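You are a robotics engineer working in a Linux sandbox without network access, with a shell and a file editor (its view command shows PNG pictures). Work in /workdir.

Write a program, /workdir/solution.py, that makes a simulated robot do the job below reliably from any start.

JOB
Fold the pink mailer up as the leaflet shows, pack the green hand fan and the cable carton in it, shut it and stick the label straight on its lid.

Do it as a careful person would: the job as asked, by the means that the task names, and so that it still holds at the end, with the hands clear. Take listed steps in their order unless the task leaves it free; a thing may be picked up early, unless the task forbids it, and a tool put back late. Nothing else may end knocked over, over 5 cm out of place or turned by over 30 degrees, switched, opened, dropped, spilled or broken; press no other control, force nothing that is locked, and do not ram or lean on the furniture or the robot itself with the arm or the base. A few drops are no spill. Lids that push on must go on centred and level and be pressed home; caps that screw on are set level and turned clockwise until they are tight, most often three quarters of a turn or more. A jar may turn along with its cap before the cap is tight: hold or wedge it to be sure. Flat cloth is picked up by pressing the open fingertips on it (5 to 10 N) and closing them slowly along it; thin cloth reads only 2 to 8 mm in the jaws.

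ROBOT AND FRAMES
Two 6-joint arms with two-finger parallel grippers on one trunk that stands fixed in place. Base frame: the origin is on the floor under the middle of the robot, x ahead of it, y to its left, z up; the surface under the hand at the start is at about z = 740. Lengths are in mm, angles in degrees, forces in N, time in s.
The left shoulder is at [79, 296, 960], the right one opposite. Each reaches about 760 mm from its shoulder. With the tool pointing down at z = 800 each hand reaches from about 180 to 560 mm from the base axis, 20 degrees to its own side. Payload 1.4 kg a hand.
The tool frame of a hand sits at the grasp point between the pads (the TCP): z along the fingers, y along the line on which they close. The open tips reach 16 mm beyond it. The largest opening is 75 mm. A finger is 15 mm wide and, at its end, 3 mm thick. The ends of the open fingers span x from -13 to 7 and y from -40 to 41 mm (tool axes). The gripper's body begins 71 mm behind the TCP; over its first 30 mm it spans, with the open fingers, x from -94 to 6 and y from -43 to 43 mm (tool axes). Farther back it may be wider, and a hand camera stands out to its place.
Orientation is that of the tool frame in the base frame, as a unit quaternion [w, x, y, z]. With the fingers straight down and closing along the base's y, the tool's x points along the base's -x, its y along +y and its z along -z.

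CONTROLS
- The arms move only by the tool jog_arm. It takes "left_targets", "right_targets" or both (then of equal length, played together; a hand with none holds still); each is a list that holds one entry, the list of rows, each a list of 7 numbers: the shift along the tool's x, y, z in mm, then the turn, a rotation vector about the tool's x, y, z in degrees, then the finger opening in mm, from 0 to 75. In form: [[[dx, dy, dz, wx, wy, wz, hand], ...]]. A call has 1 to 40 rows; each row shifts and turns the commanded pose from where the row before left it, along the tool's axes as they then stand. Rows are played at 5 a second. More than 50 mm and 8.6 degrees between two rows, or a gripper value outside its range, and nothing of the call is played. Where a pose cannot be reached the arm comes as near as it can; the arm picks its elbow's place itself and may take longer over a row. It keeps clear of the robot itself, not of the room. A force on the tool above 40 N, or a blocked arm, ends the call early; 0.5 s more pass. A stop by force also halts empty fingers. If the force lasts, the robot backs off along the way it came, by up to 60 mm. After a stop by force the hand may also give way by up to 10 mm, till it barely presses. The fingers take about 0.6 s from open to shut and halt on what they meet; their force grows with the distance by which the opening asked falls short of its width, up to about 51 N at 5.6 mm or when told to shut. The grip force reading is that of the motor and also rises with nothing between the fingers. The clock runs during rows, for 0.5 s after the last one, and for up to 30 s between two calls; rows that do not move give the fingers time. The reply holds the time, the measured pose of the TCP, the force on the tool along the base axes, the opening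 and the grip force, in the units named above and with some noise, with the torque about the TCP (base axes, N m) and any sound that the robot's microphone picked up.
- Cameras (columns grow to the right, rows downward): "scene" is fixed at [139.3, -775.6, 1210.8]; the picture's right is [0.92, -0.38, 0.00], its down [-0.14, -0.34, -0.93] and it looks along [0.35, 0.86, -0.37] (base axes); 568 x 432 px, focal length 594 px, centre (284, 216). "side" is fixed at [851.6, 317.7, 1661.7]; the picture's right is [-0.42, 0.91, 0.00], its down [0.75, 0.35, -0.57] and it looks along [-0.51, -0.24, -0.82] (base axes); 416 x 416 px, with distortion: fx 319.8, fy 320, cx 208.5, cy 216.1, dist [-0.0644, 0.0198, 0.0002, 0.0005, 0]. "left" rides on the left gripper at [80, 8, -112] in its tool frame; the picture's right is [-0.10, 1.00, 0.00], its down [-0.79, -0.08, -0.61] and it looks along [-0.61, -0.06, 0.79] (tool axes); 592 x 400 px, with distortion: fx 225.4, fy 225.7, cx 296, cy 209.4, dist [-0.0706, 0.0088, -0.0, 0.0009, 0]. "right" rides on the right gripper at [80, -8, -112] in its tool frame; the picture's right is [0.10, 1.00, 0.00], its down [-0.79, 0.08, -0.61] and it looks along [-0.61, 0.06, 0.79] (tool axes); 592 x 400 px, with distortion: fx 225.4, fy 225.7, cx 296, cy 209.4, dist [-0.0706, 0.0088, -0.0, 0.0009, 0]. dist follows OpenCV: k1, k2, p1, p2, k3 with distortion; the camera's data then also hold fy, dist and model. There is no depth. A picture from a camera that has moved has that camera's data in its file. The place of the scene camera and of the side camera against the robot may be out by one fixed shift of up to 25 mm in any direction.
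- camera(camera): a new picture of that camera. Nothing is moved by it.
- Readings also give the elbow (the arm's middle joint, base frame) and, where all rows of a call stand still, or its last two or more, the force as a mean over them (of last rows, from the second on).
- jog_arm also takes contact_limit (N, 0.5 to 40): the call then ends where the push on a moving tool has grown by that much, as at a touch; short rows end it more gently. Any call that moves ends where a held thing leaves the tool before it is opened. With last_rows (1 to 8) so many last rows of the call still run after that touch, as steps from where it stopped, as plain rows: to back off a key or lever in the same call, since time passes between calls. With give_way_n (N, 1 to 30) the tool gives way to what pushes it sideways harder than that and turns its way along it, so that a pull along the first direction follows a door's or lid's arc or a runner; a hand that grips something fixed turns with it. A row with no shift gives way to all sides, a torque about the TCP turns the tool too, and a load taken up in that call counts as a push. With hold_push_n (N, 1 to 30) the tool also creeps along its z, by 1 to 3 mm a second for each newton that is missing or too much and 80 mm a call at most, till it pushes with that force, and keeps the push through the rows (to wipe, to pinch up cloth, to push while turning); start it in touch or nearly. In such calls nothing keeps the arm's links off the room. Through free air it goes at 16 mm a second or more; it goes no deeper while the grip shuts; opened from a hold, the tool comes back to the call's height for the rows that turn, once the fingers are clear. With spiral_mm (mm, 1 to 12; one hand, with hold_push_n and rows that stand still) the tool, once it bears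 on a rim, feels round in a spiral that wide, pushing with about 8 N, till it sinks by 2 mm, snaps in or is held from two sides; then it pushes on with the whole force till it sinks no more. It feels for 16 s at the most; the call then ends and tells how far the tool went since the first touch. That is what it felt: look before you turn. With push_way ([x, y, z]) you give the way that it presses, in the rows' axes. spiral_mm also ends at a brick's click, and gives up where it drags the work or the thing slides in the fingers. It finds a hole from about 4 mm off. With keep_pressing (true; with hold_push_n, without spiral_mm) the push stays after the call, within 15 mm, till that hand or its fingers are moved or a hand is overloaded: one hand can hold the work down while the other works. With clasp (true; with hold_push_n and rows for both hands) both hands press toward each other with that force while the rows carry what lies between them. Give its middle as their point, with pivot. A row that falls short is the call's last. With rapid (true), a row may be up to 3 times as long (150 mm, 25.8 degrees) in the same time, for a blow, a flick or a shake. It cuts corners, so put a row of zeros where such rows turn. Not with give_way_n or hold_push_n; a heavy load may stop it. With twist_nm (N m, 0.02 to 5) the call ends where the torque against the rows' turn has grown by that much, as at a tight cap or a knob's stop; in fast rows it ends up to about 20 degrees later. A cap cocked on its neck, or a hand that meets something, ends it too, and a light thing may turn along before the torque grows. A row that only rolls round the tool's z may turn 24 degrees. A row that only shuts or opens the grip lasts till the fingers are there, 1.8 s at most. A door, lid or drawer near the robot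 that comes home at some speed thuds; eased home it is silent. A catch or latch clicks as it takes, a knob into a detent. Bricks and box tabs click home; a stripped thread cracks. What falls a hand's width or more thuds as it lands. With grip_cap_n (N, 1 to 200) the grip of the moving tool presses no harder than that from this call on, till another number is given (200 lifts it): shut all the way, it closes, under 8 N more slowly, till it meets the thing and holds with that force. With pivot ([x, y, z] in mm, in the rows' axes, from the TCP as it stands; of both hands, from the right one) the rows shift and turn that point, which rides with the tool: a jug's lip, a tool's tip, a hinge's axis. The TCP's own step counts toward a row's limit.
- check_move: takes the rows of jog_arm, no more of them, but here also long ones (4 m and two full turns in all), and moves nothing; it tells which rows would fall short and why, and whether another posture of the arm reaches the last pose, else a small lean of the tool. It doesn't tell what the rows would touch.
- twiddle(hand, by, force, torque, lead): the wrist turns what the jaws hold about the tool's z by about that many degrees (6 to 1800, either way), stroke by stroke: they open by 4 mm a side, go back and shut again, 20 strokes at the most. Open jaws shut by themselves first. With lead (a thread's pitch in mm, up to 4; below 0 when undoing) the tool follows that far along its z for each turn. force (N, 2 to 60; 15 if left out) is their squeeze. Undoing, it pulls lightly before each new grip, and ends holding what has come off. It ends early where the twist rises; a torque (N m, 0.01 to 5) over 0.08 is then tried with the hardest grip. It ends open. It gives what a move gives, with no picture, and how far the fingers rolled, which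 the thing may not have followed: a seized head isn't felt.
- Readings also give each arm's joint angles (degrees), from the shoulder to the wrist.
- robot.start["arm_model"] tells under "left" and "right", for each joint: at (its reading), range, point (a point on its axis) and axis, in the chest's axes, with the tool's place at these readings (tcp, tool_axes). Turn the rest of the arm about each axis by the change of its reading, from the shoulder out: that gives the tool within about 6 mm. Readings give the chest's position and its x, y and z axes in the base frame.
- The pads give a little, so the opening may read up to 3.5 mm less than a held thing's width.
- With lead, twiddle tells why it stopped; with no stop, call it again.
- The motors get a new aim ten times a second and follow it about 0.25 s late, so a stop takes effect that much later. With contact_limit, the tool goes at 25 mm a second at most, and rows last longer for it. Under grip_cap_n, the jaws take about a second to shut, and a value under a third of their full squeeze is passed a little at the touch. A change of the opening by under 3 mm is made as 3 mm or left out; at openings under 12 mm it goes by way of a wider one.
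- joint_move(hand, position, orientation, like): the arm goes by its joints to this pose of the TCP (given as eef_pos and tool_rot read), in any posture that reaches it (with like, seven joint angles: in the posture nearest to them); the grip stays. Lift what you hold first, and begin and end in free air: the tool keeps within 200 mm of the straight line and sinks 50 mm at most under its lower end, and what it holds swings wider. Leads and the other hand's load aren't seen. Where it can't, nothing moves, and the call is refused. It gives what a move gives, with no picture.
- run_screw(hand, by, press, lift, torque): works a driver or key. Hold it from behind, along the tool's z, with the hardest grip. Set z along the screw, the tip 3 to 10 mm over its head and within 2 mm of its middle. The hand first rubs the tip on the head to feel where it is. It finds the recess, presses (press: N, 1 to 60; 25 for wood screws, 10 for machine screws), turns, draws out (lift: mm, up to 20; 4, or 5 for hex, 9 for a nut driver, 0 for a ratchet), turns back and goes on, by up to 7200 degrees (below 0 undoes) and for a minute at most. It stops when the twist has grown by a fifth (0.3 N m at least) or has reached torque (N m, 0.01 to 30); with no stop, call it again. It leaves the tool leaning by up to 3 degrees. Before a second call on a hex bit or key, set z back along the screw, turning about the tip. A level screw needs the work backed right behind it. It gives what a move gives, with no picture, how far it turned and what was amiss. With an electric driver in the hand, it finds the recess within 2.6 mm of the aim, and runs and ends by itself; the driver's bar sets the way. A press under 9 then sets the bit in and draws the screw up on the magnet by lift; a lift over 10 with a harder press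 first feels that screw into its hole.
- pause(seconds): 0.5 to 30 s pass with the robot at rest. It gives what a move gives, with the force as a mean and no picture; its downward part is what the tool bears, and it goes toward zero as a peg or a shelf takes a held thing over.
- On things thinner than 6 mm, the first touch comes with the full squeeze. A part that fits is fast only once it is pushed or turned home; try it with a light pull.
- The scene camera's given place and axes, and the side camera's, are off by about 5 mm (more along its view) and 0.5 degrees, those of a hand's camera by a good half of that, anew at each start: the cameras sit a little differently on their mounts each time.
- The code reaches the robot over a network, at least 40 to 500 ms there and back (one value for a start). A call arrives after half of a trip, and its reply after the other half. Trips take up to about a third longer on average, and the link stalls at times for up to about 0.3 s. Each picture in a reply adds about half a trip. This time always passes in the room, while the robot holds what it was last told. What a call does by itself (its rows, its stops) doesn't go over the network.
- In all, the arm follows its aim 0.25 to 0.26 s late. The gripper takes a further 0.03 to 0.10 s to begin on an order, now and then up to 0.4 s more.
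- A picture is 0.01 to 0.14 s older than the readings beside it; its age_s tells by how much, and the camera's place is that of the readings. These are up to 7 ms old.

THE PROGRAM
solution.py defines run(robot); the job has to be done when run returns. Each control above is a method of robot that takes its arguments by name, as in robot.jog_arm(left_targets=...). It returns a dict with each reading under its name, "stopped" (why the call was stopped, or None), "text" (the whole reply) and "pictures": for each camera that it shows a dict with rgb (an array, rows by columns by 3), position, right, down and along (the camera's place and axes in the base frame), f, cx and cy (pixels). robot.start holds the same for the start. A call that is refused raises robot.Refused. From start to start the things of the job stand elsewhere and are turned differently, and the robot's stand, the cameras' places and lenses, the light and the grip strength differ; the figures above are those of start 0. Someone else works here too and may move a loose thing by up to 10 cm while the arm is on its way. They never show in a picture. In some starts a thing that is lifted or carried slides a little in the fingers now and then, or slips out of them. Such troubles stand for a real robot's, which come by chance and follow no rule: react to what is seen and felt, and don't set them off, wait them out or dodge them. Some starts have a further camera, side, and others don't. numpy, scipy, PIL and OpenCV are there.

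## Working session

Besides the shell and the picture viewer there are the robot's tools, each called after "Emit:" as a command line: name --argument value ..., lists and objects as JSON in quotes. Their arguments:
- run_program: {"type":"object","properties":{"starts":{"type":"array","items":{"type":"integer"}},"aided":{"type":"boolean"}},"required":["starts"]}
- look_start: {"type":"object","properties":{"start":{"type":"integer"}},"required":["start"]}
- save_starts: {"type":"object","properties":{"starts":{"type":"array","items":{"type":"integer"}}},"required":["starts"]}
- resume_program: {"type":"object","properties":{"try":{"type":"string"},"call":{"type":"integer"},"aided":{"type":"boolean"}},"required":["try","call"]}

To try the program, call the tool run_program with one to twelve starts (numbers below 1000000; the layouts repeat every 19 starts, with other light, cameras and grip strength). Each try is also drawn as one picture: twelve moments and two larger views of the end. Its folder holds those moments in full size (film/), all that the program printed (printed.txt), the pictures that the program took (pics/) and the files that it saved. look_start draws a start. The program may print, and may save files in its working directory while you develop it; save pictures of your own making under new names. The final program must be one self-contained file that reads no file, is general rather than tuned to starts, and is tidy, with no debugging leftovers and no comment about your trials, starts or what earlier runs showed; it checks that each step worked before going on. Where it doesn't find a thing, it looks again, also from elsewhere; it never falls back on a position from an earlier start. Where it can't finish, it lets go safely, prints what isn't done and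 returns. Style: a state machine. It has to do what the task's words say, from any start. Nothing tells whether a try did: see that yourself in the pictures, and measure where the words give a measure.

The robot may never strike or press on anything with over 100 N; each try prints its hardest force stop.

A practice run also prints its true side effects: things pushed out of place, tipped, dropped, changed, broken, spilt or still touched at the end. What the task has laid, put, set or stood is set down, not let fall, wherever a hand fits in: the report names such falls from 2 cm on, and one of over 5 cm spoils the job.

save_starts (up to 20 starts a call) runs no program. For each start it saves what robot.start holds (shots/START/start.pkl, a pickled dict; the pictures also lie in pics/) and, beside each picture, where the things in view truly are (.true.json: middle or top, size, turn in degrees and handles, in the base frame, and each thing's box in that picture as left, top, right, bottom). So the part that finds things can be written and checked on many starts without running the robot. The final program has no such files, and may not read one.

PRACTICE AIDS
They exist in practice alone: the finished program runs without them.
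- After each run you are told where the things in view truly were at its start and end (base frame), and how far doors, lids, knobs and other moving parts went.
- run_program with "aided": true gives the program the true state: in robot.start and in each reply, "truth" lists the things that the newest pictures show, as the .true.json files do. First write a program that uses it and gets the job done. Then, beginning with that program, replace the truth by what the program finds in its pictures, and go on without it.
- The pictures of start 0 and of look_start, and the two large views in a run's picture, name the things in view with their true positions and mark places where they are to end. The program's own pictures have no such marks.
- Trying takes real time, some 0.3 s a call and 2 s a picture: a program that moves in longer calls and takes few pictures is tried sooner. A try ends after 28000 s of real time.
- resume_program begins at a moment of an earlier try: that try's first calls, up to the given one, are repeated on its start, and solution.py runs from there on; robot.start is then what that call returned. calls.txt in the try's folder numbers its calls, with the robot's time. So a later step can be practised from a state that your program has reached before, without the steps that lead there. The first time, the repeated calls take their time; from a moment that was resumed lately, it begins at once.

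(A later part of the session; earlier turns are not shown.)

```bash
cd /workdir; for s in 58 60 68; do grep -B3 -m1 "roll_left_side: the move" runs/097_start$s/dev.txt | cut -c1-300; done; cd t; python3 tr.py 097:58 276 286 Lout,Ltop,Linn; python3 tr.py 097:60 270 279 Lout,Ltop,Linn;  python3 tr.py 097:68 261 267 Lout,Ltop,Linn; grep -A22 -m1 "== roll_left" ../runs/097_start60/dev.txt | cut -c1-300
```

```text
#274 check Ltop=17/13 Linn=-1/2 box[362. 121.   1.] err[ 6.6 -2.8 -0.2]
  weak 276 le155/229
  NOTE 281 ["left hand out of reach, approached as far as the arm can: row 11 (row 11: the arm would meet the robot's body; short by 5.0 mm and 1.0 degrees)", 'heard: click, click']
roll_left_side: the move was stopped: out of reach
  weak 270 le56/240
  find 468 470 [-0.  -0.1 -0. ]
  NOTE 278 ["left hand out of reach, approached as far as the arm can: row 12 (row 12: the arm would meet the robot's body; short by 8.0 mm and 2.0 degrees)", 'heard: click, click']
roll_left_side: the move was stopped: out of reach
#249 == roll_left_side t=493 Lfe=74/80 Lbe=79/79 box[363.  12.  -2.] err[ 8.5 -1.8  0.4]
#259 check Ltop=15/13 Linn=0/4 box[363.  11.  -2.] err[ 8.4 -2.   0.1]
  NOTE 266 ["left hand out of reach, approached as far as the arm can: row 13 (row 13: the arm would meet the robot's body; short by 11.0 mm and 2.0 degrees)", 'heard: click, click']
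roll_left_side: the move was stopped: out of reach
277 do       Lout=90 Ltop=33 Linn=12 | l tip[ -3  82 117] aim[ -8  76 114] w0.0 F[0 1 3] box362,121,1
278 do       Lout=90 Ltop=83 Linn=12 | l tip[-4 90 74] aim[-14  89  68] w74.9 F[3 1 2] box362,121,1
279 do       Lout=90 Ltop=99 Linn=62 | l tip[ -4 103  23] aim[-12 104  17] w28.1 F[-3 -1  8] box362,121,1
280 do       Lout=90 Ltop=72 Linn=108 | l tip[ -1 112  20] aim[  2 110  18] w8.7 F[-2  0  6] box363,121,1
281 do       Lout=90 Ltop=90 Linn=89 | l tip[ -1 113  11] aim[-67 132 -24] w12.5 F[ 0  0 16] box363,121,1 CLICK
286 recover  Lout=90 Ltop=90 Linn=89 | l tip[ -1 107  11] aim[-21 113  85] w26.2 F[ 2 -2 13] box363,121,1
274 do       Lout=90 Ltop=25 Linn=18 | l tip[ -8  80 116] aim[ -8  76 114] w0.0 F[0 2 2] box370,85,-1
275 do       Lout=90 Ltop=74 Linn=22 | l tip[-8 88 74] aim[-15  90  68] w74.9 F[1 1 1] box370,85,-1
276 do       Lout=90 Ltop=99 Linn=59 | l tip[ -8 100  24] aim[-12 105  16] w30.4 F[ 0 -1  4] box370,85,-1
277 do       Lout=90 Ltop=71 Linn=109 | l tip[ -2 109  20] aim[  2 110  18] w8.9 F[1 0 4] box371,85,-1
278 do       Lout=90 Ltop=86 Linn=94 | l tip[ -7 109   9] aim[-76 140 -27] w12.5 F[ 2 -1 13] box370,85,-1 CLICK
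262 do       Lout=90 Ltop=32 Linn=13 | l tip[ -8  82 114] aim[ -8  76 114] w0.0 F[0 3 1] box363,11,-2
263 do       Lout=90 Ltop=81 Linn=15 | l tip[-8 91 73] aim[-15  91  67] w74.8 F[-1  4  2] box363,11,-2
264 do       Lout=90 Ltop=99 Linn=60 | l tip[ -7 101  23] aim[-12 105  16] w30.5 F[-1  0  4] box363,11,-2
265 do       Lout=90 Ltop=71 Linn=109 | l tip[ -1 111  21] aim[  2 110  18] w8.6 F[0 0 2] box364,10,-2
266 do       Lout=90 Ltop=90 Linn=89 | l tip[ -5 112   9] aim[-68 156 -32] w13.5 F[ 2 -2 17] box364,10,-2 CLICK
#258 == roll_left_side t=472 Lfe=79/80 Lbe=80/80 box[370.  87.  -1.] err[-2.2  2.4  0.3]
#268 check Ltop=15/10 Linn=4/8 box[370.  85.  -1.] err[-2.   1.8  0.2]
  weak 270 le56/240
  find 468 470 [-0.  -0.1 -0. ]
  NOTE 278 ["left hand out of reach, approached as far as the arm can: row 12 (row 12: the arm would meet the robot's body; short by 8.0 mm and 2.0 degrees)", 'heard: click, click']
roll_left_side: the move was stopped: out of reach
  at 278 ['state', 'roll_left_side', 'roll_side', 'do', 'follow', 'play'] w 12.5 8.9
#282 trouble Lfe=78/90 Lbe=80/90 Lout=-0/90 Ltop=15/86 Linn=5/94 box[370.  85.  -1.] err[-2.2  1.4  0.2]
  NOTE 283 ["left hand out of reach, approached as far as the arm can: row 4 (row 4: the arm would meet the robot's body; short by 13.0 mm and 0.0 degrees)"]
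while recovering: the move was stopped: out of reach
#283 == roll_left_side t=517 Lfe=78/90 Lbe=80/90 Lout=-0/90 Ltop=15/86 Linn=5/93 box[370.  85.  -1.] err[-2.2  1.4  0.2]
  NOTE 284 ["left hand out of reach, approached as far as the arm can: row 4 (row 4: the arm would meet the robot's body; short by 22.0 mm and 2.0 degrees)"]
roll_left_side: the move was stopped: out of reach
  at 284 ['state', 'roll_left_side', 'roll_side', 'approach', 'goto', 'travel', 'play'] w 8.6 8.9
#288 trouble Lfe=78/90 Lbe=80/90? Lout=-0/90 Ltop=15/91 Linn=5/90 box[359. 108.   1.] err[  8.8 -21.6  -1.8] TILT4
  NOTE 289 ["left hand out of reach, approached as far as the arm can: row 4 (row 4: the arm would meet the robot's body; short by 13.0 mm and 0.0 degrees)"]
while recovering: the move was stopped: out of reach
#289 == roll_left_side t=522 Lfe=78/90 Lbe=80/90? Lout=-0/90 Ltop=15/90 Linn=5/90 box[357. 108.   2.] err[ 10.8 -21.6  -2.8] TILT3
  NOTE 290 ['stopped in row 11 (right hand): the held thing left the tool; the commanded pose is now the measured one']
  weak 293 le0/271
  find 10 94 [ 78. 254. -84.]
roll_left_side: the mailer has moved
  at 296 ['state', 'roll_left_side', 'roll_side', 'approach', 'look', 'views', 'view'] w 8.2 0.0
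```

```bash
cd /workdir; for s in 61 70 71; do grep -m1 -A12 "== roll_right" runs/097_start$s/dev.txt | cut -c1-200; done; cd t; python3 tr.py 097:61 182 200 Rout,Rtop,Rinn,Rfe,Rbe,front,back; python3 tr.py 097:70 195 213 Rout,Rtop,Rinn,Rfe,Rbe,front,back;  python3 tr.py 097:71 214 232 Rout,Rtop,Rinn,Rfe,Rbe,front,back
```

```text
#171 == roll_right_side t=330 front=86/86 back=83/85 Lfe=-9/-9 Lbe=-9/-10 Lwin=24/24 Rfe=77/76? Rbe=78/78 box[374.  12.  -1.] err[-0.  -0.7  0.1]
#181 check Rtop=18/12 Rinn=-1/7 box[374.  12.  -1.] err[-0.3 -0.2  0.3]
roll_right_side: the tabs of the right side wall have not clicked
  at 199 ['state', 'roll_right_side', 'roll_side', 'do', 'follow', 'play'] w 0.0 30.7
#203 trouble front=85/83 back=83/82? Lfe=-7/-9 Lbe=-10/-10 Lwin=24/24? Rfe=77/81 Rbe=78/81 Rout=0/50 Rtop=17/40 Rinn=1/70 box[375.  12.  -1.] err[-0.9  0.5  0.1]
  find 734 708 [ 1.4 -1.6  0.3]
#215 check Rout=50/50 Rtop=35/41 Rinn=74/70 box[375.  12.  -1.] err[-0.4 -0.2  0.4]
#215 recovered front=84/83? back=82/82? Lfe=-9/-9 Lbe=-9/-10 Lwin=25/24 Rfe=78/81 Rbe=78/81 Rout=50/50 Rtop=35/41 Rinn=74/70 box[375.  12.  -1.] err[-0.4 -0.2  0.4]
#215 == roll_right_side t=409 front=84/83? back=82/82? Lfe=-9/-9 Lbe=-9/-10 Lwin=25/24 Rfe=78/81 Rbe=78/81 Rout=50/50 Rtop=35/41 Rinn=74/70 box[375.  12.  -1.] err[-0.4 -0.2  0.4]
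roll_right_side: the tabs of the right side wall have not clicked
  at 236 ['state', 'roll_right_side', 'roll_side', 'do', 'follow', 'play'] w 0.0 30.2
#240 trouble front=83/82 back=82/82? Lfe=-9/-9 Lbe=-9/-10 Lwin=25/24? Rfe=78/76 Rbe=78/78 Rout=50/13 Rtop=36/40 Rinn=75/71 box[374.  11.  -1.] err[1.1 2.4 0.5]
  find 423 469 [ 3.6 -5.5  0.1]
#184 == roll_right_side t=415 front=87/86 back=86/87 Lfe=-13/-11 Lbe=-18/-17 Lwin=25/24 Rfe=76/75? Rbe=80/79 box[378.   7.  -1.] err[-3.7  4.9 -0.3]
#194 check Rtop=15/14 Rinn=-0/1 box[378.   7.  -1.] err[-3.4  4.4 -0.2]
roll_right_side: the tabs of the right side wall have not clicked
  at 212 ['state', 'roll_right_side', 'roll_side', 'do', 'follow', 'play'] w 0.0 29.5
#216 trouble front=86/83? back=86/87? Lfe=-11/-11 Lbe=-18/-17 Lwin=25/24? Rfe=77/82 Rbe=80/82 Rout=0/53 Rtop=15/41 Rinn=0/67 box[378.   7.  -1.] err[-3.5  6.7 -0.3]
  find 597 618 [ 3.2 -2.3  0.3]
  weak 228 sc183/226 si185/274 ri173/180 le203/229
#228 check Rout=51/51 Rtop=43/41 Rinn=63/66 box[378.   7.  -1.] err[-3.7  4.7 -0.1]
#228 recovered front=83/83? back=82/87? Lfe=-10/-11 Lbe=-18/-17 Lwin=25/24 Rfe=78/81 Rbe=78/81 Rout=51/51 Rtop=43/41 Rinn=63/66 box[378.   7.  -1.] err[-3.7  4.7 -0.1]
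#228 == roll_right_side t=502 front=83/83? back=82/87? Lfe=-10/-11 Lbe=-18/-17 Lwin=25/24 Rfe=78/81 Rbe=78/81 Rout=51/51 Rtop=43/41 Rinn=63/66 box[378.   7.  -1.] err[-3.7  4.7 -0.1]
roll_right_side: the tabs of the right side wall have not clicked
  at 249 ['state', 'roll_right_side', 'roll_side', 'do', 'follow', 'play'] w 0.0 29.7
#253 trouble front=83/88? back=82/87? Lfe=-10/-10 Lbe=-18/-17 Lwin=25/24? Rfe=78/81 Rbe=78/81 Rout=51/10 Rtop=43/64 Rinn=63/118 box[379.   7.  -1.] err[-3.6  7.1  0.2]
#203 == roll_right_side t=399 front=85/85 back=86/86 Lfe=-6/-6 Lbe=-16/-15 Lwin=24/23 Rfe=78/78? Rbe=81/80 box[373.  29.  -2.] err[2.5 1.2 0.6]
#213 check Rtop=18/8 Rinn=4/14 box[373.  29.  -2.] err[1.9 0.7 0.6]
  VISION Rtop 18 is 8
  VISION Rinn 4 is 14
roll_right_side: the tabs of the right side wall have not clicked
  at 231 ['state', 'roll_right_side', 'roll_side', 'do', 'follow', 'play'] w 0.0 29.5
#235 trouble front=85/83 back=85/86? Lfe=-5/-6 Lbe=-16/-15 Lwin=23/23? Rfe=79/81 Rbe=81/81 Rout=0/51 Rtop=17/40 Rinn=4/72 box[374.  29.  -1.] err[ 1.4  2.3 -0.5]
  find 643 674 [ 2.4 -2.   0.5]
#247 check Rout=51/51 Rtop=39/40 Rinn=71/72 box[374.  29.  -1.] err[ 1.8  2.3 -0.1]
#247 recovered front=83/83? back=81/86? Lfe=-5/-6 Lbe=-15/-15 Lwin=25/23 Rfe=79/81 Rbe=81/81 Rout=51/51 Rtop=39/40 Rinn=71/72 box[374.  29.  -1.] err[ 1.8  2.3 -0.1]
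#247 == roll_right_side t=478 front=83/83? back=81/86? Lfe=-5/-6 Lbe=-15/-15 Lwin=25/23 Rfe=79/81 Rbe=81/81 Rout=51/51 Rtop=39/40 Rinn=71/72 box[374.  29.  -1.] err[ 1.8  2.3 -0.1]
roll_right_side: the tabs of the right side wall have not clicked
  at 268 ['state', 'roll_right_side', 'roll_side', 'do', 'follow', 'play'] w 0.0 30.1
182 goto     Rout=0 Rtop=12 Rinn=7 Rfe=76 Rbe=78? front=86 back=85? | r tip[  -6 -285   31] aim[  -8 -286   30] w0.0 F[1 0 1] box374,12,-1
184 do       Rout=90 Rtop=30 Rinn=17 Rfe=91 Rbe=91 front=86? back=85? | r tip[ -8 -82 112] aim[ -8 -76 114] w0.0 F[-2 -2  1] box374,12,-1
185 do       Rout=91 Rtop=63 Rinn=36 Rfe=96 Rbe=96 front=80 back=85? | r tip[ -8 -91  72] aim[-14 -92  67] w74.9 F[-2 -3  2] box374,12,-1
186 do       Rout=91 Rtop=57 Rinn=102 Rfe=93 Rbe=93 front=80 back=80 | r tip[  -7 -102   29] aim[ -12 -106   16] w28.6 F[-2 -1 10] box374,12,-1
187 do       Rout=90 Rtop=58 Rinn=122 Rfe=90 Rbe=90 front=81 back=81 | r tip[  -2 -112   23] aim[   2 -110   18] w8.3 F[-4 -3  4] box375,12,-1
188 do       Rout=90 Rtop=58 Rinn=120 Rfe=90 Rbe=90 front=82 back=82 | r tip[  -5 -113   11] aim[ -62 -161  -35] w11.2 F[-1 -1 25] box375,12,-1
189 do       Rout=90 Rtop=60 Rinn=120 Rfe=90 Rbe=90 front=82 back=82? | r tip[  -5 -114   10] aim[ -62 -161  -35] w8.3 F[-1 -1 26] box375,12,-1
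190 do       Rout=90 Rtop=65 Rinn=111 Rfe=90 Rbe=90 front=82 back=82? | r tip[  -5 -113   10] aim[ -62 -161  -35] w13.5 F[-1  1 25] box375,12,-1
191 do       Rout=90 Rtop=67 Rinn=113 Rfe=90 Rbe=90 front=83 back=82? | r tip[  -5 -114   10] aim[ -62 -161  -35] w8.6 F[-2 -2 26] box375,12,-1
192 do       Rout=90 Rtop=69 Rinn=108 Rfe=90 Rbe=90 front=83 back=82? | r tip[  -5 -113   10] aim[ -62 -161  -35] w12.5 F[ 0  1 25] box375,12,-1
193 do       Rout=90 Rtop=70 Rinn=110 Rfe=90 Rbe=90 front=83 back=82? | r tip[  -5 -114   10] aim[ -62 -161  -35] w8.6 F[-1 -1 25] box375,12,-1
194 do       Rout=90 Rtop=70 Rinn=109 Rfe=90 Rbe=90 front=83 back=82? | r tip[  -5 -113    9] aim[ -62 -161  -35] w12.5 F[-1  2 26] box375,12,-1
195 do       Rout=90 Rtop=70 Rinn=110 Rfe=90 Rbe=90 front=83 back=82? | r tip[  -5 -114   10] aim[ -62 -161  -35] w8.6 F[-1 -1 25] box375,12,-1
196 do       Rout=90 Rtop=70 Rinn=109 Rfe=90 Rbe=90 front=83 back=82? | r tip[  -5 -113   10] aim[ -62 -161  -35] w12.5 F[-1  0 25] box375,12,-1
197 do       Rout=90 Rtop=70 Rinn=110 Rfe=90 Rbe=90 front=83 back=82? | r tip[  -5 -114   10] aim[ -62 -161  -35] w8.6 F[-2 -1 25] box375,12,-1
198 do       Rout=90 Rtop=70 Rinn=109 Rfe=90 Rbe=90 front=83 back=82? | r tip[  -5 -113   10] aim[ -62 -161  -35] w12.5 F[-1  1 25] box375,12,-1
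199 do       Rout=50 Rtop=40 Rinn=70 Rfe=81 Rbe=81 front=83 back=82? | r tip[ -10 -112   94] aim[  -8 -110   98] w30.7 F[0 0 0] box375,12,-1
195 goto     Rout=-0 Rtop=14 Rinn=1 Rfe=75 Rbe=79? front=86 back=87? | r tip[  -7 -288   32] aim[  -8 -286   30] w0.0 F[-1  0  0] box378,7,-1
197 do       Rout=90 Rtop=33 Rinn=10 Rfe=91 Rbe=90 front=86? back=87? | r tip[ -7 -85 113] aim[ -8 -76 114] w0.0 F[-4 -3  1] box378,7,-1
198 do       Rout=90 Rtop=66 Rinn=32 Rfe=94 Rbe=90 front=86? back=87? | r tip[ -7 -95  74] aim[-13 -91  67] w74.5 F[ 0 -2  3] box378,7,-1
199 do       Rout=90 Rtop=63 Rinn=97 Rfe=90 Rbe=90 front=81 back=87? | r tip[  -5 -103   24] aim[ -11 -105   16] w30.1 F[1 1 1] box378,7,-1
200 do       Rout=90 Rtop=63 Rinn=117 Rfe=90 Rbe=90 front=82 back=87? | r tip[   0 -113   20] aim[   2 -110   18] w8.4 F[0 0 4] box378,7,-1
201 do       Rout=90 Rtop=66 Rinn=111 Rfe=90 Rbe=90 front=82 back=87? | r tip[  -3 -114   12] aim[ -58 -154  -36] w12.4 F[-1  0 24] box378,7,-1
202 do       Rout=90 Rtop=69 Rinn=111 Rfe=90 Rbe=90 front=83 back=87? | r tip[  -3 -114   12] aim[ -58 -154  -36] w8.5 F[-1 -2 26] box378,7,-1
203 do       Rout=90 Rtop=70 Rinn=108 Rfe=90 Rbe=90 front=83 back=87? | r tip[  -2 -113   12] aim[ -58 -154  -36] w12.4 F[-1  0 24] box379,7,-1
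204 do       Rout=90 Rtop=70 Rinn=110 Rfe=90 Rbe=90 front=83 back=87? | r tip[  -2 -114   12] aim[ -58 -154  -36] w8.5 F[-1 -2 25] box379,7,-1
205 do       Rout=90 Rtop=70 Rinn=109 Rfe=90 Rbe=90 front=83 back=87? | r tip[  -2 -113   12] aim[ -58 -154  -36] w12.4 F[-1  1 25] box379,7,-1
206 do       Rout=90 Rtop=68 Rinn=112 Rfe=90 Rbe=90 front=83 back=87? | r tip[  -3 -114   12] aim[ -58 -154  -36] w8.5 F[ 0 -1 25] box379,7,-1
207 do       Rout=90 Rtop=70 Rinn=108 Rfe=90 Rbe=90 front=83 back=87? | r tip[  -3 -113   12] aim[ -58 -154  -36] w12.4 F[ 0  0 24] box379,7,-1
208 do       Rout=90 Rtop=69 Rinn=111 Rfe=90 Rbe=90 front=83 back=87? | r tip[  -2 -114   12] aim[ -58 -154  -36] w8.5 F[-2 -2 25] box379,7,-1
209 do       Rout=90 Rtop=70 Rinn=109 Rfe=90 Rbe=90 front=83 back=87? | r tip[  -3 -113   12] aim[ -58 -154  -36] w12.4 F[-1  1 24] box379,7,-1
210 do       Rout=90 Rtop=70 Rinn=110 Rfe=90 Rbe=90 front=83 back=87? | r tip[  -2 -114   12] aim[ -58 -154  -36] w8.5 F[-1 -1 25] box379,7,-1
211 do       Rout=90 Rtop=70 Rinn=109 Rfe=90 Rbe=90 front=83 back=87? | r tip[  -3 -114   12] aim[ -58 -154  -36] w12.6 F[-2  1 25] box379,7,-1
212 do       Rout=53 Rtop=41 Rinn=67 Rfe=82 Rbe=82 front=83? back=87? | r tip[  -9 -114   95] aim[  -8 -110   98] w29.5 F[ 0 -1 -3] box378,7,-1
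214 goto     Rout=0 Rtop=8 Rinn=14 Rfe=77 Rbe=80? front=85 back=86? | r tip[  -6 -283   32] aim[  -8 -286   30] w0.0 F[ 0 -1  0] box373,29,-2
216 do       Rout=90 Rtop=19 Rinn=28 Rfe=90 Rbe=90 front=85? back=86? | r tip[ -5 -80 116] aim[ -8 -76 114] w0.0 F[-1 -3  0] box373,29,-2
217 do       Rout=90 Rtop=27 Rinn=71 Rfe=90 Rbe=90 front=85? back=86? | r tip[ -4 -87  75] aim[-13 -91  67] w74.8 F[-1 -2  2] box373,29,-2
218 do       Rout=90 Rtop=32 Rinn=125 Rfe=90 Rbe=90 front=80 back=86? | r tip[  -5 -101   29] aim[ -11 -106   16] w30.4 F[-2 -1  5] box373,29,-2
219 do       Rout=90 Rtop=56 Rinn=123 Rfe=90 Rbe=90 front=81 back=86? | r tip[  -1 -111   23] aim[   2 -110   18] w8.2 F[-4 -2  3] box374,29,-1
220 do       Rout=90 Rtop=56 Rinn=120 Rfe=90 Rbe=90 front=82 back=86? | r tip[   0 -112   13] aim[ -54 -159  -37] w13.2 F[-1  0 26] box374,29,-1
221 do       Rout=90 Rtop=60 Rinn=119 Rfe=90 Rbe=90 front=82 back=86? | r tip[   0 -114   13] aim[ -54 -159  -37] w8.4 F[-2 -3 27] box374,29,-1
222 do       Rout=90 Rtop=65 Rinn=112 Rfe=90 Rbe=90 front=82 back=86? | r tip[   0 -112   12] aim[ -54 -159  -37] w13.0 F[-2  0 25] box374,29,-1
223 do       Rout=90 Rtop=67 Rinn=113 Rfe=90 Rbe=90 front=83 back=86? | r tip[   0 -114   12] aim[ -54 -159  -37] w8.5 F[-2 -1 25] box374,29,-1
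224 do       Rout=90 Rtop=69 Rinn=108 Rfe=90 Rbe=90 front=83 back=86? | r tip[   0 -113   12] aim[ -54 -159  -37] w12.6 F[ 0  1 24] box374,29,-1
225 do       Rout=90 Rtop=70 Rinn=110 Rfe=90 Rbe=90 front=83 back=86? | r tip[   1 -114   12] aim[ -54 -159  -37] w8.5 F[-2 -1 25] box374,29,-1
226 do       Rout=90 Rtop=70 Rinn=109 Rfe=90 Rbe=90 front=83 back=86? | r tip[   0 -113   12] aim[ -54 -159  -37] w12.6 F[-2  1 26] box374,29,-1
227 do       Rout=90 Rtop=70 Rinn=110 Rfe=90 Rbe=90 front=83 back=86? | r tip[  -1 -115   11] aim[ -54 -159  -37] w8.5 F[-1  0 25] box374,29,-1
228 do       Rout=90 Rtop=70 Rinn=109 Rfe=90 Rbe=90 front=83 back=86? | r tip[   0 -114   11] aim[ -54 -159  -37] w12.6 F[ 0  1 26] box374,29,-1
229 do       Rout=90 Rtop=70 Rinn=110 Rfe=90 Rbe=90 front=83 back=86? | r tip[  -1 -114   11] aim[ -54 -159  -37] w8.5 F[-1  0 26] box374,29,-1
230 do       Rout=90 Rtop=70 Rinn=109 Rfe=90 Rbe=90 front=83 back=86? | r tip[   0 -113   12] aim[ -54 -159  -37] w12.6 F[-1  0 26] box374,29,-1
231 do       Rout=51 Rtop=40 Rinn=72 Rfe=81 Rbe=81 front=83? back=86? | r tip[  -7 -110   97] aim[  -8 -110   98] w29.5 F[ 1 -1 -2] box374,29,-1
```

```bash
cd /workdir; grep -l check_move runs/*/calls.txt | head -3; sed -n 95,236p p/a_geo.py; cat t/v.py | head -40
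```

```text
runs/002_start0/calls.txt
runs/009_start2/calls.txt
runs/013_start2/calls.txt
    return pose(T[:3, :3].T, -T[:3, :3].T @ T[:3, 3])


def apply(T, points):
    return np.asarray(points, float) @ T[:3, :3].T + T[:3, 3]


def distance(A, B):
    return norm(A[:3, 3] - B[:3, 3])


def blend(A, B, t):
    R = A[:3, :3] @ from_rotvec(t * to_rotvec(A[:3, :3].T @ B[:3, :3]))
    return pose(R, A[:3, 3] + t * (B[:3, 3] - A[:3, 3]))


def inside(outline, points):
    """Which 2D points lie in the polygon."""
    a, b = outline[None], np.roll(outline, -1, 0)[None]
    x, y = points[:, :1], points[:, 1:2]
    slope = (b[..., 0] - a[..., 0]) / (b[..., 1] - a[..., 1] + 1e-9)
    crossed = ((a[..., 1] > y) != (b[..., 1] > y)) & (x < a[..., 0] + (y - a[..., 1]) * slope)
    return crossed.sum(1) % 2 == 1


# ---------------------------------------------------------------- the arms' kinematics

JOINT_RANGE = np.array([[-148, 173], [-88, 118], [22, 175], [-88, 88], [2, 178], [-118, 118]], float)
JOINT_STIFFNESS = np.array([80, 80, 80, 10, 10, 10.])  # N m per radian
LINKS = np.array([[0, 0, 0], [20.1, 0, 0], [0, 0, 264], [-60, 0, 244.9], [0, 0, 74.4], [0, 0, 0]])
WRIST_TO_TCP = np.array([44.1, 0, 165.8])
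TIP = np.array([0, 0, 16.])
PALM = np.array([6, 0, -65.])
DOWN = np.diag([-1., 1, -1])


def shoulder(hand):
    return np.array([60, 300 * SIDE[hand], 960.])


def chain(hand, q):
    """Origin, axis and orientation of each of the six joints; q may be a stack of postures."""
    s = -SIDE[hand]
    R, p, joints = np.eye(3), shoulder(hand), []
    for j, (axis, sign, zero) in enumerate(zip('zyyyxz', (s, 1, 1, 1, s, s), (0, 0, 0, 0, 90, 0))):
        p = p + R @ LINKS[j]
        R = R @ rot(axis, sign * (q[..., j] - zero))
        joints.append((p, sign * R[..., 'xyz'.index(axis)], R))
    return joints


def fk(hand, q):
    p, _, R = chain(hand, q)[-1]
    return pose(R, p + R @ WRIST_TO_TCP)


def ik(hand, T):
    """Joint angles for a tool pose; one that is too far away gives an elbow angle out of range."""
    s = -SIDE[hand]
    wrist = T[:3, 3] - T[:3, :3] @ WRIST_TO_TCP - shoulder(hand)
    azimuth = azimuth_of(wrist)
    M = rot('z', -azimuth) @ T[:3, :3]
    pitch = np.arctan2(M[0, 2], M[2, 2]) % (2 * np.pi)
    yaw = np.degrees(np.arcsin(np.clip(-M[1, 2], -1, 1)))
    roll = np.degrees(np.arctan2(M[1, 0], M[1, 1]))
    r = np.hypot(*wrist[:2]) - LINKS[1, 0] - LINKS[4, 2] * np.sin(pitch)
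    z = wrist[2] - LINKS[4, 2] * np.cos(pitch)
    upper, fore = norm(LINKS[2]), norm(LINKS[3])
    c = (r * r + z * z - upper ** 2 - fore ** 2) / (2 * upper * fore)
    bend = np.arccos(np.clip(c, -1, 1))
    q1 = np.degrees(np.arctan2(r, z) - np.arctan2(fore * np.sin(bend), upper + fore * np.cos(bend)))
    q2 = np.degrees(bend + np.arctan2(-LINKS[3, 0], LINKS[3, 2])) - 500 * max(c - 1, 0)
    return np.array([s * azimuth, q1, q2, np.degrees(pitch) - q1 - q2, 90 + s * yaw, s * roll])


def joint_margin(q):
    return np.minimum(q - JOINT_RANGE[:, 0], JOINT_RANGE[:, 1] - q).min(-1)


def read_pose(reply, hand):
    R = Rotation.from_quat(np.roll(reply[hand + '_tool_rot'], -1)).as_matrix()
    return pose(R, reply[hand + '_eef_pos'])


def gravity_torque(hand, q):
    """Torque of the arm's own weight about each joint, in N m."""
    joints = chain(hand, q)
    masses = np.array([0, 1.2, 1., .45, .35, .9])
    offsets = [[0, 0, 0], [0, 0, 130], [-50, 0, 120], [0, 0, 55], [0, 0, 5], [5, 0, 70]]
    centres = np.array([p + R @ o for (p, _, R), o in zip(joints, offsets)])
    torque = np.zeros(6)
    for j in range(1, 5):
        origin, axis, _ = joints[j]
        arm = masses[j:] @ (centres[j:] - origin)
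        torque[j] = 9.81e-3 * (arm[0] * axis[1] - arm[1] * axis[0])
    return torque


def lean(tail, deg, camera):
    """Tool that leans by deg with its tail toward one azimuth; upright, its camera is toward the other."""
    return rot('z', tail) @ rot('y', deg) @ rot('z', camera - 180 - tail) @ DOWN


class Way(NamedTuple):
    """A tool pose and finger opening, perhaps with a force to exert at a point."""
    pose: np.ndarray
    grip: float = 0.
    point: np.ndarray = np.zeros(3)
    force: np.ndarray = np.zeros(3)

    def moved(self, T):
        return Way(T @ self.pose, self.grip, apply(T, self.point), T[:3, :3] @ self.force)

    def backed(self, mm):
        return Way(self.pose @ shift(z=-mm), self.grip)

    def gripping(self, grip):
        return self._replace(grip=grip)

    def pushing(self, *force):
        return self._replace(force=np.array(force, float))

    def mirrored(self):
        M = np.diag([1., -1, 1, 1])
        return Way(M @ self.pose @ M, self.grip, self.point * [1, -1, 1], self.force * [1, -1, 1])


def way(point, R, grip=0., at=TIP, force=(0, 0, 0)):
    """The way that puts the tool's own point `at` on the given point."""
    point = np.array(point, float)
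    return Way(pose(R, point - R @ np.array(at, float)), grip, point, np.array(force, float))


def toward(a, b, n):
    """Ways that lead from a to b in so many steps, the opening and the force with them."""
    return [Way(blend(a.pose, b.pose, t), *(u + t * (v - u) for u, v in zip(a[1:], b[1:]))) for t in np.arange(1, n + 1) / n]


def pad(grip, finger):
    """End of the pad of the finger on the tool's +y (1) or -y (-1) side."""
    return np.array([0, finger * grip / 2, TIP[2]])

"usage: v.py run_start n1,n2,... [cols] [scale] [m]: logged pictures with the tracker's overlay"
from data import *
def logs(name): return pickle.load(open(f'/workdir/runs/{name}/log.pkl','rb'))
def tracker_at(name,L,n,after=True):
    t=Tracker(start_of(name,L)); l=next(l for l in L if l['n']>=n and l['P'] is not None); t.x=l['x'].copy(); t.P=l['P'].copy(); t.locked=set(l['locked'])
    if after: t.x=next((k['x'] for k in L if k['n']>n and k['call']!='camera'),L[-1]['x']).copy()
    return t
def start_of(name,L):
    st={'pictures':{}}
    for h in HANDS:
        l=next((l for l in L if l['call']=='camera' and l['kw']['camera']==h),None)
        if l is None: s0=start(0); st['pictures'][h]=s0['pictures'][h]; st.update({k:v for k,v in s0.items() if k.startswith(h)}); continue
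        st['pictures'][h]=l['r']['pictures'][h]; st.update({k:v for k,v in l['arms'].items() if k.startswith(h)})
    return st
def view_of(l): c=l['kw']['camera']; return View(c,l['r']['pictures'][c],l['arms'])
if __name__=='__main__':
    name=sys.argv[1].replace(':','_start'); L=logs(name); ims=[]; sc=float(sys.argv[4]) if len(sys.argv)>4 else 1
    for n in eval('[%s]'%sys.argv[2]):
        l=next(l for l in L if l['n']>=n and l['call']=='camera'); v=view_of(l); t=tracker_at(name,L,l['n'])
        mode=sys.argv[5] if len(sys.argv)>5 else 'o'
        if 'o' in mode: ims.append(over(v,t,f"{l['n']} {v.name}",sc))
        if 'r' in mode: im=cv2.resize(v.pic['rgb'][...,::-1].copy(),None,fx=sc,fy=sc,interpolation=cv2.INTER_AREA); cv2.putText(im,f"{l['n']} {v.name}",(4,20),0,.6,(0,255,255),2); ims.append(im)
        if 'm' in mode: ims.append(cv2.resize(masks(v),None,fx=sc,fy=sc))
    sheet(ims,int(sys.argv[3]) if len(sys.argv)>3 else 2)
```

```bash
cd /workdir; cat p/c1_track.py
```

```text
# ---------------------------------------------------------------- tracking

def outline_samples():
    """Points along every panel's outline: place, outward normal, panel number, whether on a fold."""
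    samples = []
    for number, (name, panel) in enumerate(PANELS.items()):
        edges = np.roll(panel.outline, -1, 0) - panel.outline
        sense = np.sign((panel.outline[:, 0] * edges[:, 1] - panel.outline[:, 1] * edges[:, 0]).sum())
        for k, (corner, edge) in enumerate(zip(panel.outline, edges)):
            length = norm(edge)
            if length > 6 and not (name.endswith('inner') and k in (3, 7)):
                normal = [*unit([edge[1], -edge[0]]) * sense, 0]
                samples += [([*corner + t * edge, CARD / 2], normal, number, k in panel.folds)
                            for t in np.linspace(3 / length, 1 - 3 / length, max(1, int(length / 4.5)))]
    return [np.array(column) for column in zip(*samples)]


def dense(outline, z):
    """A polygon with corners every 25 mm, so that it can bend in a picture."""
    sides = [np.linspace(a, b, int(norm(b - a) / 25) + 1, endpoint=False) for a, b in zip(outline, np.roll(outline, -1, 0))]
    return np.insert(np.vstack(sides), 2, z, 1)


EDGE_POINTS, EDGE_NORMALS, EDGE_PANELS, EDGE_IS_FOLD = outline_samples()
PANEL_SHAPES = [dense(panel.outline, CARD / 2) for panel in PANELS.values()]
MOVED_BY = {hinge: np.array([hinge in lineage(name) for name in PANELS]) for hinge in HINGES}
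FINGER_OUTLINE = np.array([[-45.1, 0, -41.2], [-10.3, 0, 10.1], [6.8, 0, 13.2], [6.8, 2.25, 13.2],
                           [7.2, 6.65, -13.7], [7.8, 23.1, -55]])


def finger_samples(width):
    """Points and tangents on the fingers' outline as the hand camera sees it."""
    points, tangents = [], []
    for s in (1, -1):
        for k, parts in ((0, np.linspace(.35, .9, 6 * (width > 20))), (2, [.5, .5]),
                         (3, np.linspace(.12, .85, 7)), (4, np.linspace(.08, .85, 12))):
            edge = FINGER_OUTLINE[k + 1] - FINGER_OUTLINE[k]
            points += [(FINGER_OUTLINE[k] + t * edge + [0, width / 2, 0]) * [1, s, 1] for t in parts]
            tangents += [unit(edge) * [s, 1, s]] * len(parts)
    return np.array(points), np.array(tangents)


def twist(A, B):
    D = B @ inv(A)
    return np.r_[cv2.Rodrigues(D[:3, :3])[0].ravel(), D[:3, 3]]


def wrenches(pic, camera, points, normals):
    """How a twist of the points moves their pixels along the normals."""
    pixels = project(pic, apply(inv(camera), points))
    g = np.stack([((project(pic, apply(inv(camera), points + .1 * e)) - pixels) * normals).sum(1) / .1
                  for e in np.eye(3)], 1)
    return np.c_[np.cross(points, g), g]


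def mailer_mask(pic, camera, poses):
    to_camera = inv(camera)
    return silhouette(pic, [apply(to_camera @ T, shape) for T, shape in zip(poses.values(), PANEL_SHAPES)])


def hidden(eye, points, poses):
    """Which points lie behind a panel."""
    behind = np.zeros(len(points), bool)
    for name, T in poses.items():
        a, b = apply(inv(T), eye), apply(inv(T), points)
        t = (a[2] - CARD / 2) / (a[2] - b[:, 2] + 1e-9)
        crossing = (t > 0) & ((1 - t) * norm(b - a) > 4)
        behind[crossing] |= inside(PANELS[name].outline, (a + t[:, None] * (b - a))[crossing, :2])
    return behind


def mailer_edges(view, camera, poses, radius):
    """The edges of the pink faces that are found: their samples, points, normals and misses; how many agree and were due."""
    T = np.array(list(poses.values()))[EDGE_PANELS]
    points = np.einsum('nij,nj->ni', T[:, :3, :3], EDGE_POINTS) + T[:, :3, 3]
    outward, up = np.einsum('nij,nj->ni', T[:, :3, :3], EDGE_NORMALS), T[:, :3, 2]
    sight = unit(camera[:3, 3] - points)
    facing = (sight * up).sum(1)
    points += up * np.sign(facing)[:, None] * CARD / 2
    seen, R = apply(inv(camera), points), camera[:3, :3]
    pixels, normals = image_normals(view.pic, seen, np.cross(outward, up) @ R, outward @ R)
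    shown = (seen[:, 2] > 20) & (np.abs(facing) > .12) & (at_pixels(view.dim, pixels - 4 * normals, 1) < .5)
    shown[shown] = ~hidden(camera[:3, 3], (points - 2 * outward)[shown], poses)
    cut_width = CARD * (sight * outward).sum(1) * view.pic['f'] / norm(seen) * ~EDGE_IS_FOLD
    beyond = pixels + normals * (3 + np.maximum(cut_width, 0))[:, None]
    outermost = at_pixels(mailer_mask(view.pic, camera, poses), beyond, 1) < .5
    due = shown & outermost & (at_pixels(view.dim, beyond + normals, 1) < .5)
    found, fall = edge_search(view.pinkness, pixels, normals, radius)
    before, after = (at_pixels(view.redness, found + d * normals) for d in (-2.5, 2))
    clear = (at_pixels(view.dim, found + 3.5 * normals, 1) < .5) & (after < .04)
    cut = (cut_width > 1.5) & (radius < 6) & (after < .75 * before)
    glare = (at_pixels(view.light, found - 2.5 * normals) > 210) & (before > 0) & (after < -.1)
    good = shown & (fall > 14) & ((before > .06) | glare) & np.where(outermost, clear, cut)
    misses = ((pixels - found) * normals).sum(1)
    agreeing = (due & good & (np.abs(misses) < 2.5)).sum()
    return good, points[good], normals[good], misses[good], (agreeing, due.sum())


def finger_edges(view, mount, radius):
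    """Points, normals and misses of the fingers' outline, where it shows against the mailer."""
    points, tangents = finger_samples(view.width)
    pixels, normals = image_normals(view.pic, apply(inv(mount), points), tangents @ mount[:3, :3])
    found, fall = edge_search(-view.light, pixels, normals, min(radius, 8))
    good = (fall > 30) & (at_pixels(view.pinkness, found + 2.5 * normals) > 18)
    return points[good], normals[good], ((pixels - found) * normals).sum(1)[good]


class Tracker:
    """A Kalman filter over the errors of the arms and the cameras, the mailer's pose and its folds."""
    ERRORS = {'left': slice(0, 21), 'right': slice(21, 42), 'scene': slice(42, 48), 'side': slice(48, 54)}
    BOX = slice(54, 57)
    FOLDS = slice(57, 57 + len(HINGES))

    def __init__(self, start):
        self.x = np.zeros(self.FOLDS.stop)
        spread = np.full(len(self.x), 1e-3)
        for name, part in self.ERRORS.items():
            if name in HANDS:
                self.x[part][17:] = .04, .1, .6, 1.05
                spread[part] = (1.5, 1.5, 1.5, 3, 3, 2.5,  # joint offsets
                                .25, .25, .25, 2, 2, 4,  # camera mount
                                8, 8, 4, .7, .7,  # shift and tilt of the arm's foot
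                                .04, .06, .25, .3)  # sag per N m
            else:
                spread[part] = .5, .5, .5, 14, 14, 14
        self.P = np.diag(spread ** 2)
        self.locked = set()
        self.mounts = {h: inv(read_pose(start, h)) @ camera_pose(start['pictures'][h]) for h in HANDS}

    def index(self, hinge):
        return self.FOLDS.start + HINGES.index(hinge)

    def loosen(self, i, spread, value):
        self.P[i, :] = self.P[:, i] = 0
        self.x[i], self.P[i, i] = value, spread ** 2

    def place(self, place, spread):
        for i, value in enumerate(place):
            self.loosen(self.BOX.start + i, spread / (4 if i == 2 else 1), value)

    def expect(self, hinge, angle, spread=6.):
        self.loosen(self.index(hinge), spread, angle)

    def doubt(self, hinge):
        return self.P[self.index(hinge), self.index(hinge)] ** .5

    def lock(self, angles):
        """These folds are now held fast by others."""
        for hinge, angle in angles.items():
            self.expect(hinge, angle, 1)
        self.locked |= set(angles)

    def drift(self):
        """The mailer may have slid a little, and what stands off the table may have given way."""
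        spread = np.zeros(len(self.x))
        spread[self.BOX] = 2.5, 2.5, .8
        for name, T in panel_poses(EYE, self.angles()).items():
            if name != 'base' and name not in self.locked:
                spread[self.index(name)] = 1.2 if apply(T, dense(PANELS[name].outline, 0))[:, 2].max() > 8 else .15
        self.P += np.diag(spread ** 2)

    def box(self, x=None):
        return on_table(*(self.x if x is None else x)[self.BOX])

    def angles(self, x=None):
        return dict(zip(HINGES, (self.x if x is None else x)[self.FOLDS]))

    def poses(self, x=None):
        return panel_poses(self.box(x), self.angles(x))

    @staticmethod
    def foot(hand, errors):
        R = from_rotvec([*errors[15:17], 0])
        return pose(R, shoulder(hand) - R @ shoulder(hand) + errors[12:15])

    def true_pose(self, hand, reading, x=None):
        errors = (self.x if x is None else x)[self.ERRORS[hand]]
        q = ik(hand, reading)
        return self.foot(hand, errors) @ fk(hand, q + errors[:6] + np.r_[0, errors[17:], 0] * gravity_torque(hand, q))

    def command(self, hand, T):
        """The reading at which the tool is truly at T."""
        errors = self.x[self.ERRORS[hand]]
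        q = ik(hand, inv(self.foot(hand, errors)) @ T) - errors[:6]
        sag = np.r_[0, errors[17:], 0]
        return fk(hand, q - sag * gravity_torque(hand, q - sag * gravity_torque(hand, q)))

    def mount(self, hand, x):
        errors = x[self.ERRORS[hand]]
        return self.mounts[hand] @ pose(from_rotvec(errors[6:9]), errors[9:12])

    def camera(self, view, x=None, jitter=np.zeros(6)):
        x = self.x if x is None else x
        if view.name in HANDS:
            reading = camera_pose(view.pic) @ inv(self.mounts[view.name])
            T, mount = self.true_pose(view.name, reading, x), self.mount(view.name, x)
        else:
            T, mount, jitter = camera_pose(view.pic), EYE, jitter + x[self.ERRORS[view.name]]
        return pose(from_rotvec(jitter[:3]) @ T[:3, :3], T[:3, 3] + jitter[3:]) @ mount

    def from_above(self, views, image, height):
        """What the views together show of a level plane; image(view) is what each one shows."""
        maps, weights = zip(*(from_above(v.pic, self.camera(v), image(v), height) for v in views))
        return (np.array(maps) * weights).sum(0) / (np.sum(weights, 0) + .03)

    def scorer(self, views, thing, near):
        """A function that tells how well, in square mm or so, the masks that it is given cover the thing."""
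        sights = [(v.pic, self.camera(v), v.evidence(thing)) for v in views]
        scales = [np.clip(norm(C[:3, 3] - near[:3, 3]) / pic['f'], .7, 1.5) ** 2 for pic, C, _ in sights]
        return lambda mask: sum(s * overlap(e, mask(pic, C)) for s, (pic, C, e) in zip(scales, sights))

    def cover(self, views):
        score = self.scorer(views, 'mailer', self.box())

        def covered(x):
            poses = self.poses(x)
            return score(lambda pic, camera: mailer_mask(pic, camera, poses))
        return covered

    def scan(self, views, hinge, low, high):
        """Try a range of angles of a fold, in case it is far from where it was expected."""
        covered, i = self.cover(views), self.index(hinge)
        turns = [0, *np.arange(low, high, 3.) - self.x[i]]
        scores = [covered(self.x + turn * (np.arange(len(self.x)) == i)) - 20 * abs(turn) for turn in turns]
        self.x[i] += turns[np.argmax(scores)]
        return self.x[i]

    def search(self, views, reach):
        """The place where the mailer covers the most pink, so far around where it was."""
        covered = self.cover(views)

        def placed(place):
            return covered(np.r_[self.x[:self.BOX.start], place, self.x[self.FOLDS]])
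        steps = np.arange(-reach, reach + 1, 40)
        seeds = sorted((self.x[self.BOX] + [x, y, 0] for x in steps for y in steps), key=placed)[-2:]
        return max((climb(placed, seed, (16, 16, 6), 4) for seed in seeds), key=lambda found: found[1])[0]

    def update(self, view, seed=None):
        """Fit the state to a picture's edges, if they agree; returns how many points do, and how many should."""
        n = len(self.x)
        information = np.zeros((n + 6, n + 6))
        information[:n, :n] = np.linalg.inv(self.P)
        information[n:, n:] = np.diag(np.array([.12, .12, .12, .7, .7, .5]) ** -2)
        prior = np.r_[self.x, np.zeros(6)]
        z = prior if seed is None else np.r_[prior[:self.BOX.start], seed, prior[self.BOX.stop:]]

        def camera(z):
            return self.camera(view, z, z[n:])

        def twists(f, indices):
            J, T = np.zeros((6, n + 6)), f(z)
            for i in indices:
                J[:, i] = twist(T, f(z + .01 * (np.arange(n + 6) == i))) / .01
            return J

        own = np.arange(n)[self.ERRORS[view.name]]
        by_camera = twists(camera, np.r_[own, n:n + 6])
        for radius in (12, 8, 5, 3, 3):
            poses = self.poses(z)
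            good, points, normals, misses, (agreeing, due) = mailer_edges(view, camera(z), poses, radius)
            W = wrenches(view.pic, camera(z), points, normals)
            J = W @ (twists(self.box, np.arange(n)[self.BOX]) - by_camera)
            for hinge in HINGES:
                axis = poses[hinge][:3, :3] @ PANELS[hinge].axis
                turn = np.radians(np.r_[axis, np.cross(apply(poses[hinge], PANELS[hinge].hinge), axis)])
                J[:, self.index(hinge)] = W @ turn * MOVED_BY[hinge][EDGE_PANELS[good]]
            sigma = max(1., radius / 4) * (1 + EDGE_IS_FOLD[good])
            if view.name in HANDS:
                mount = self.mount(view.name, z)
                points, normals, off = finger_edges(view, mount, radius)
                by_mount = twists(lambda z: self.mount(view.name, z), own[6:12])
                J = np.r_[J, -wrenches(view.pic, mount, points, normals) @ by_mount]
                misses, sigma = np.r_[misses, off], np.r_[sigma, np.full(len(off), max(.6, radius / 4))]
            step = np.zeros(n + 6)
            for _ in range(4):
                weight = 1 / (sigma ** 2 + (misses + J @ step) ** 2)
                hessian = J.T @ (J * weight[:, None]) + information
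                step = -np.linalg.solve(hessian, J.T @ (misses * weight) + information @ (z - prior))
            z = z + step
        if agreeing >= .6 * due:
            self.x, self.P = z[:n], np.linalg.inv(hessian)[:n, :n]
        return np.array([agreeing, due])
```

```bash
cd /workdir; grep -rh -i -B1 -A2 "fall short\|would" runs/002_start0/printed.txt runs/009_start2/printed.txt runs/013_start2/printed.txt | cut -c1-400 | head -14; grep -n -A6 "check_move" runs/013_start2/solution.py | head -30; grep -n -A8 "def check_move\|class " t/dry.py | head -40
```

```text
[ 33.2  34.3 100.4  41.3  90.1  31.7]
dict_keys(['stopped', 'text', 'right hand would fall short', 'truth', 'pictures']) right hand would fall short: row 1, 2, 3, 4 (row 1: the arm would meet the robot's body; short by 128.0 mm and 0.0 degrees; another posture of the arm reaches the last pose)
309:            out.append(dict(kind='plate',A=A,B=B,g=g,text=robot.check_move(right_targets=rows('right',[A,B],g))['text']))
310-        while len(out)<240:
311-            R=rnd('right'); x,z=rng.uniform(330,480),rng.uniform(760,850); A,B=T4(R,[x,-220,z]),T4(R,[x,120,z]); Lf=T4(rnd('left'),[400,100,760]); g=float(rng.choice([0,75]))
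312-            if not ok('right',b.T['right'],A) or not ok('right',A,lerpT(A,B,.9)) or not ok('left',b.T['left'],Lf): continue
313:            out.append(dict(kind='arm',A=A,B=B,L=Lf,g=g,text=robot.check_move(right_targets=rows('right',[A,B],g),left_targets=rows('left',[Lf,Lf],0))['text']))
314-        pickle.dump((out,b.E.x),open('probe.pkl','wb'))
315-    finally: b.save()
5:class Fake:
6-    Refused=KeyboardInterrupt
7-    def __init__(s,n): s.start=T.start(n); s.start.pop('truth',0); s.t=0; s.last={}; s.w={}
8-    def __getattr__(s,k):
9-        def call(**kw):
10-            j=s.job; r=dict(s.start,stopped=None,text='time: 0',truth=[]); s.t+=.5+.2*max([len(v[0]) for a,v in kw.items() if a.endswith('targets')],default=0); r['time_s']=s.t
11-            for h in T.HANDS:
12-                A=s.last.get(h,j.arms.aim[h]); r[h+'_eef_pos']=A[:3,3]; r[h+'_tool_rot']=np.roll(T.Rotation.from_matrix(A[:3,:3]).as_quat(),1); r[h+'_width']=max(j.arms.grip[h],s.w.get(h,2.5))
13-            j.arms.clicks+=2
--
54:class V:
55-    def __init__(s,n): s.name=n; s.pic=fake.start['pictures'][n]; s.white=np.ones(s.pic['rgb'].shape[:2])
56-D.view=lambda s,n:V(n)
57-def survey(s):
58-    t=s.tracker; tr=T.truth(N); b=tr['pink mailer']; t.place([*b['centre'][:2],T.wrap(b['yaw']+90)],3); at=lambda k,a,z=0:T.on_table(*tr[k]['centre'][:2],tr[k]['yaw']+a,z)
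59-    views=[g['View'](k,p,fake.start) for k,p in fake.start['pictures'].items()]
60-    for w in [g['LOOKOUTS'][0],*g['CLOSE_LOOKS'],g['LOOKOUTS'][1]]:
61-        for h in sorted(T.HANDS,key=lambda h:-T.SIDE[h]*s.arms.reading(h)[1,3]): s.arms.travel(h,g['sided'](h,w),s.surroundings())
62-    s.things={'fan':at('green hand fan',90),'carton':at('cable carton',0)}; s.feeder=at('label',90,75); s.plan_work(views); return 'clear_table'
```

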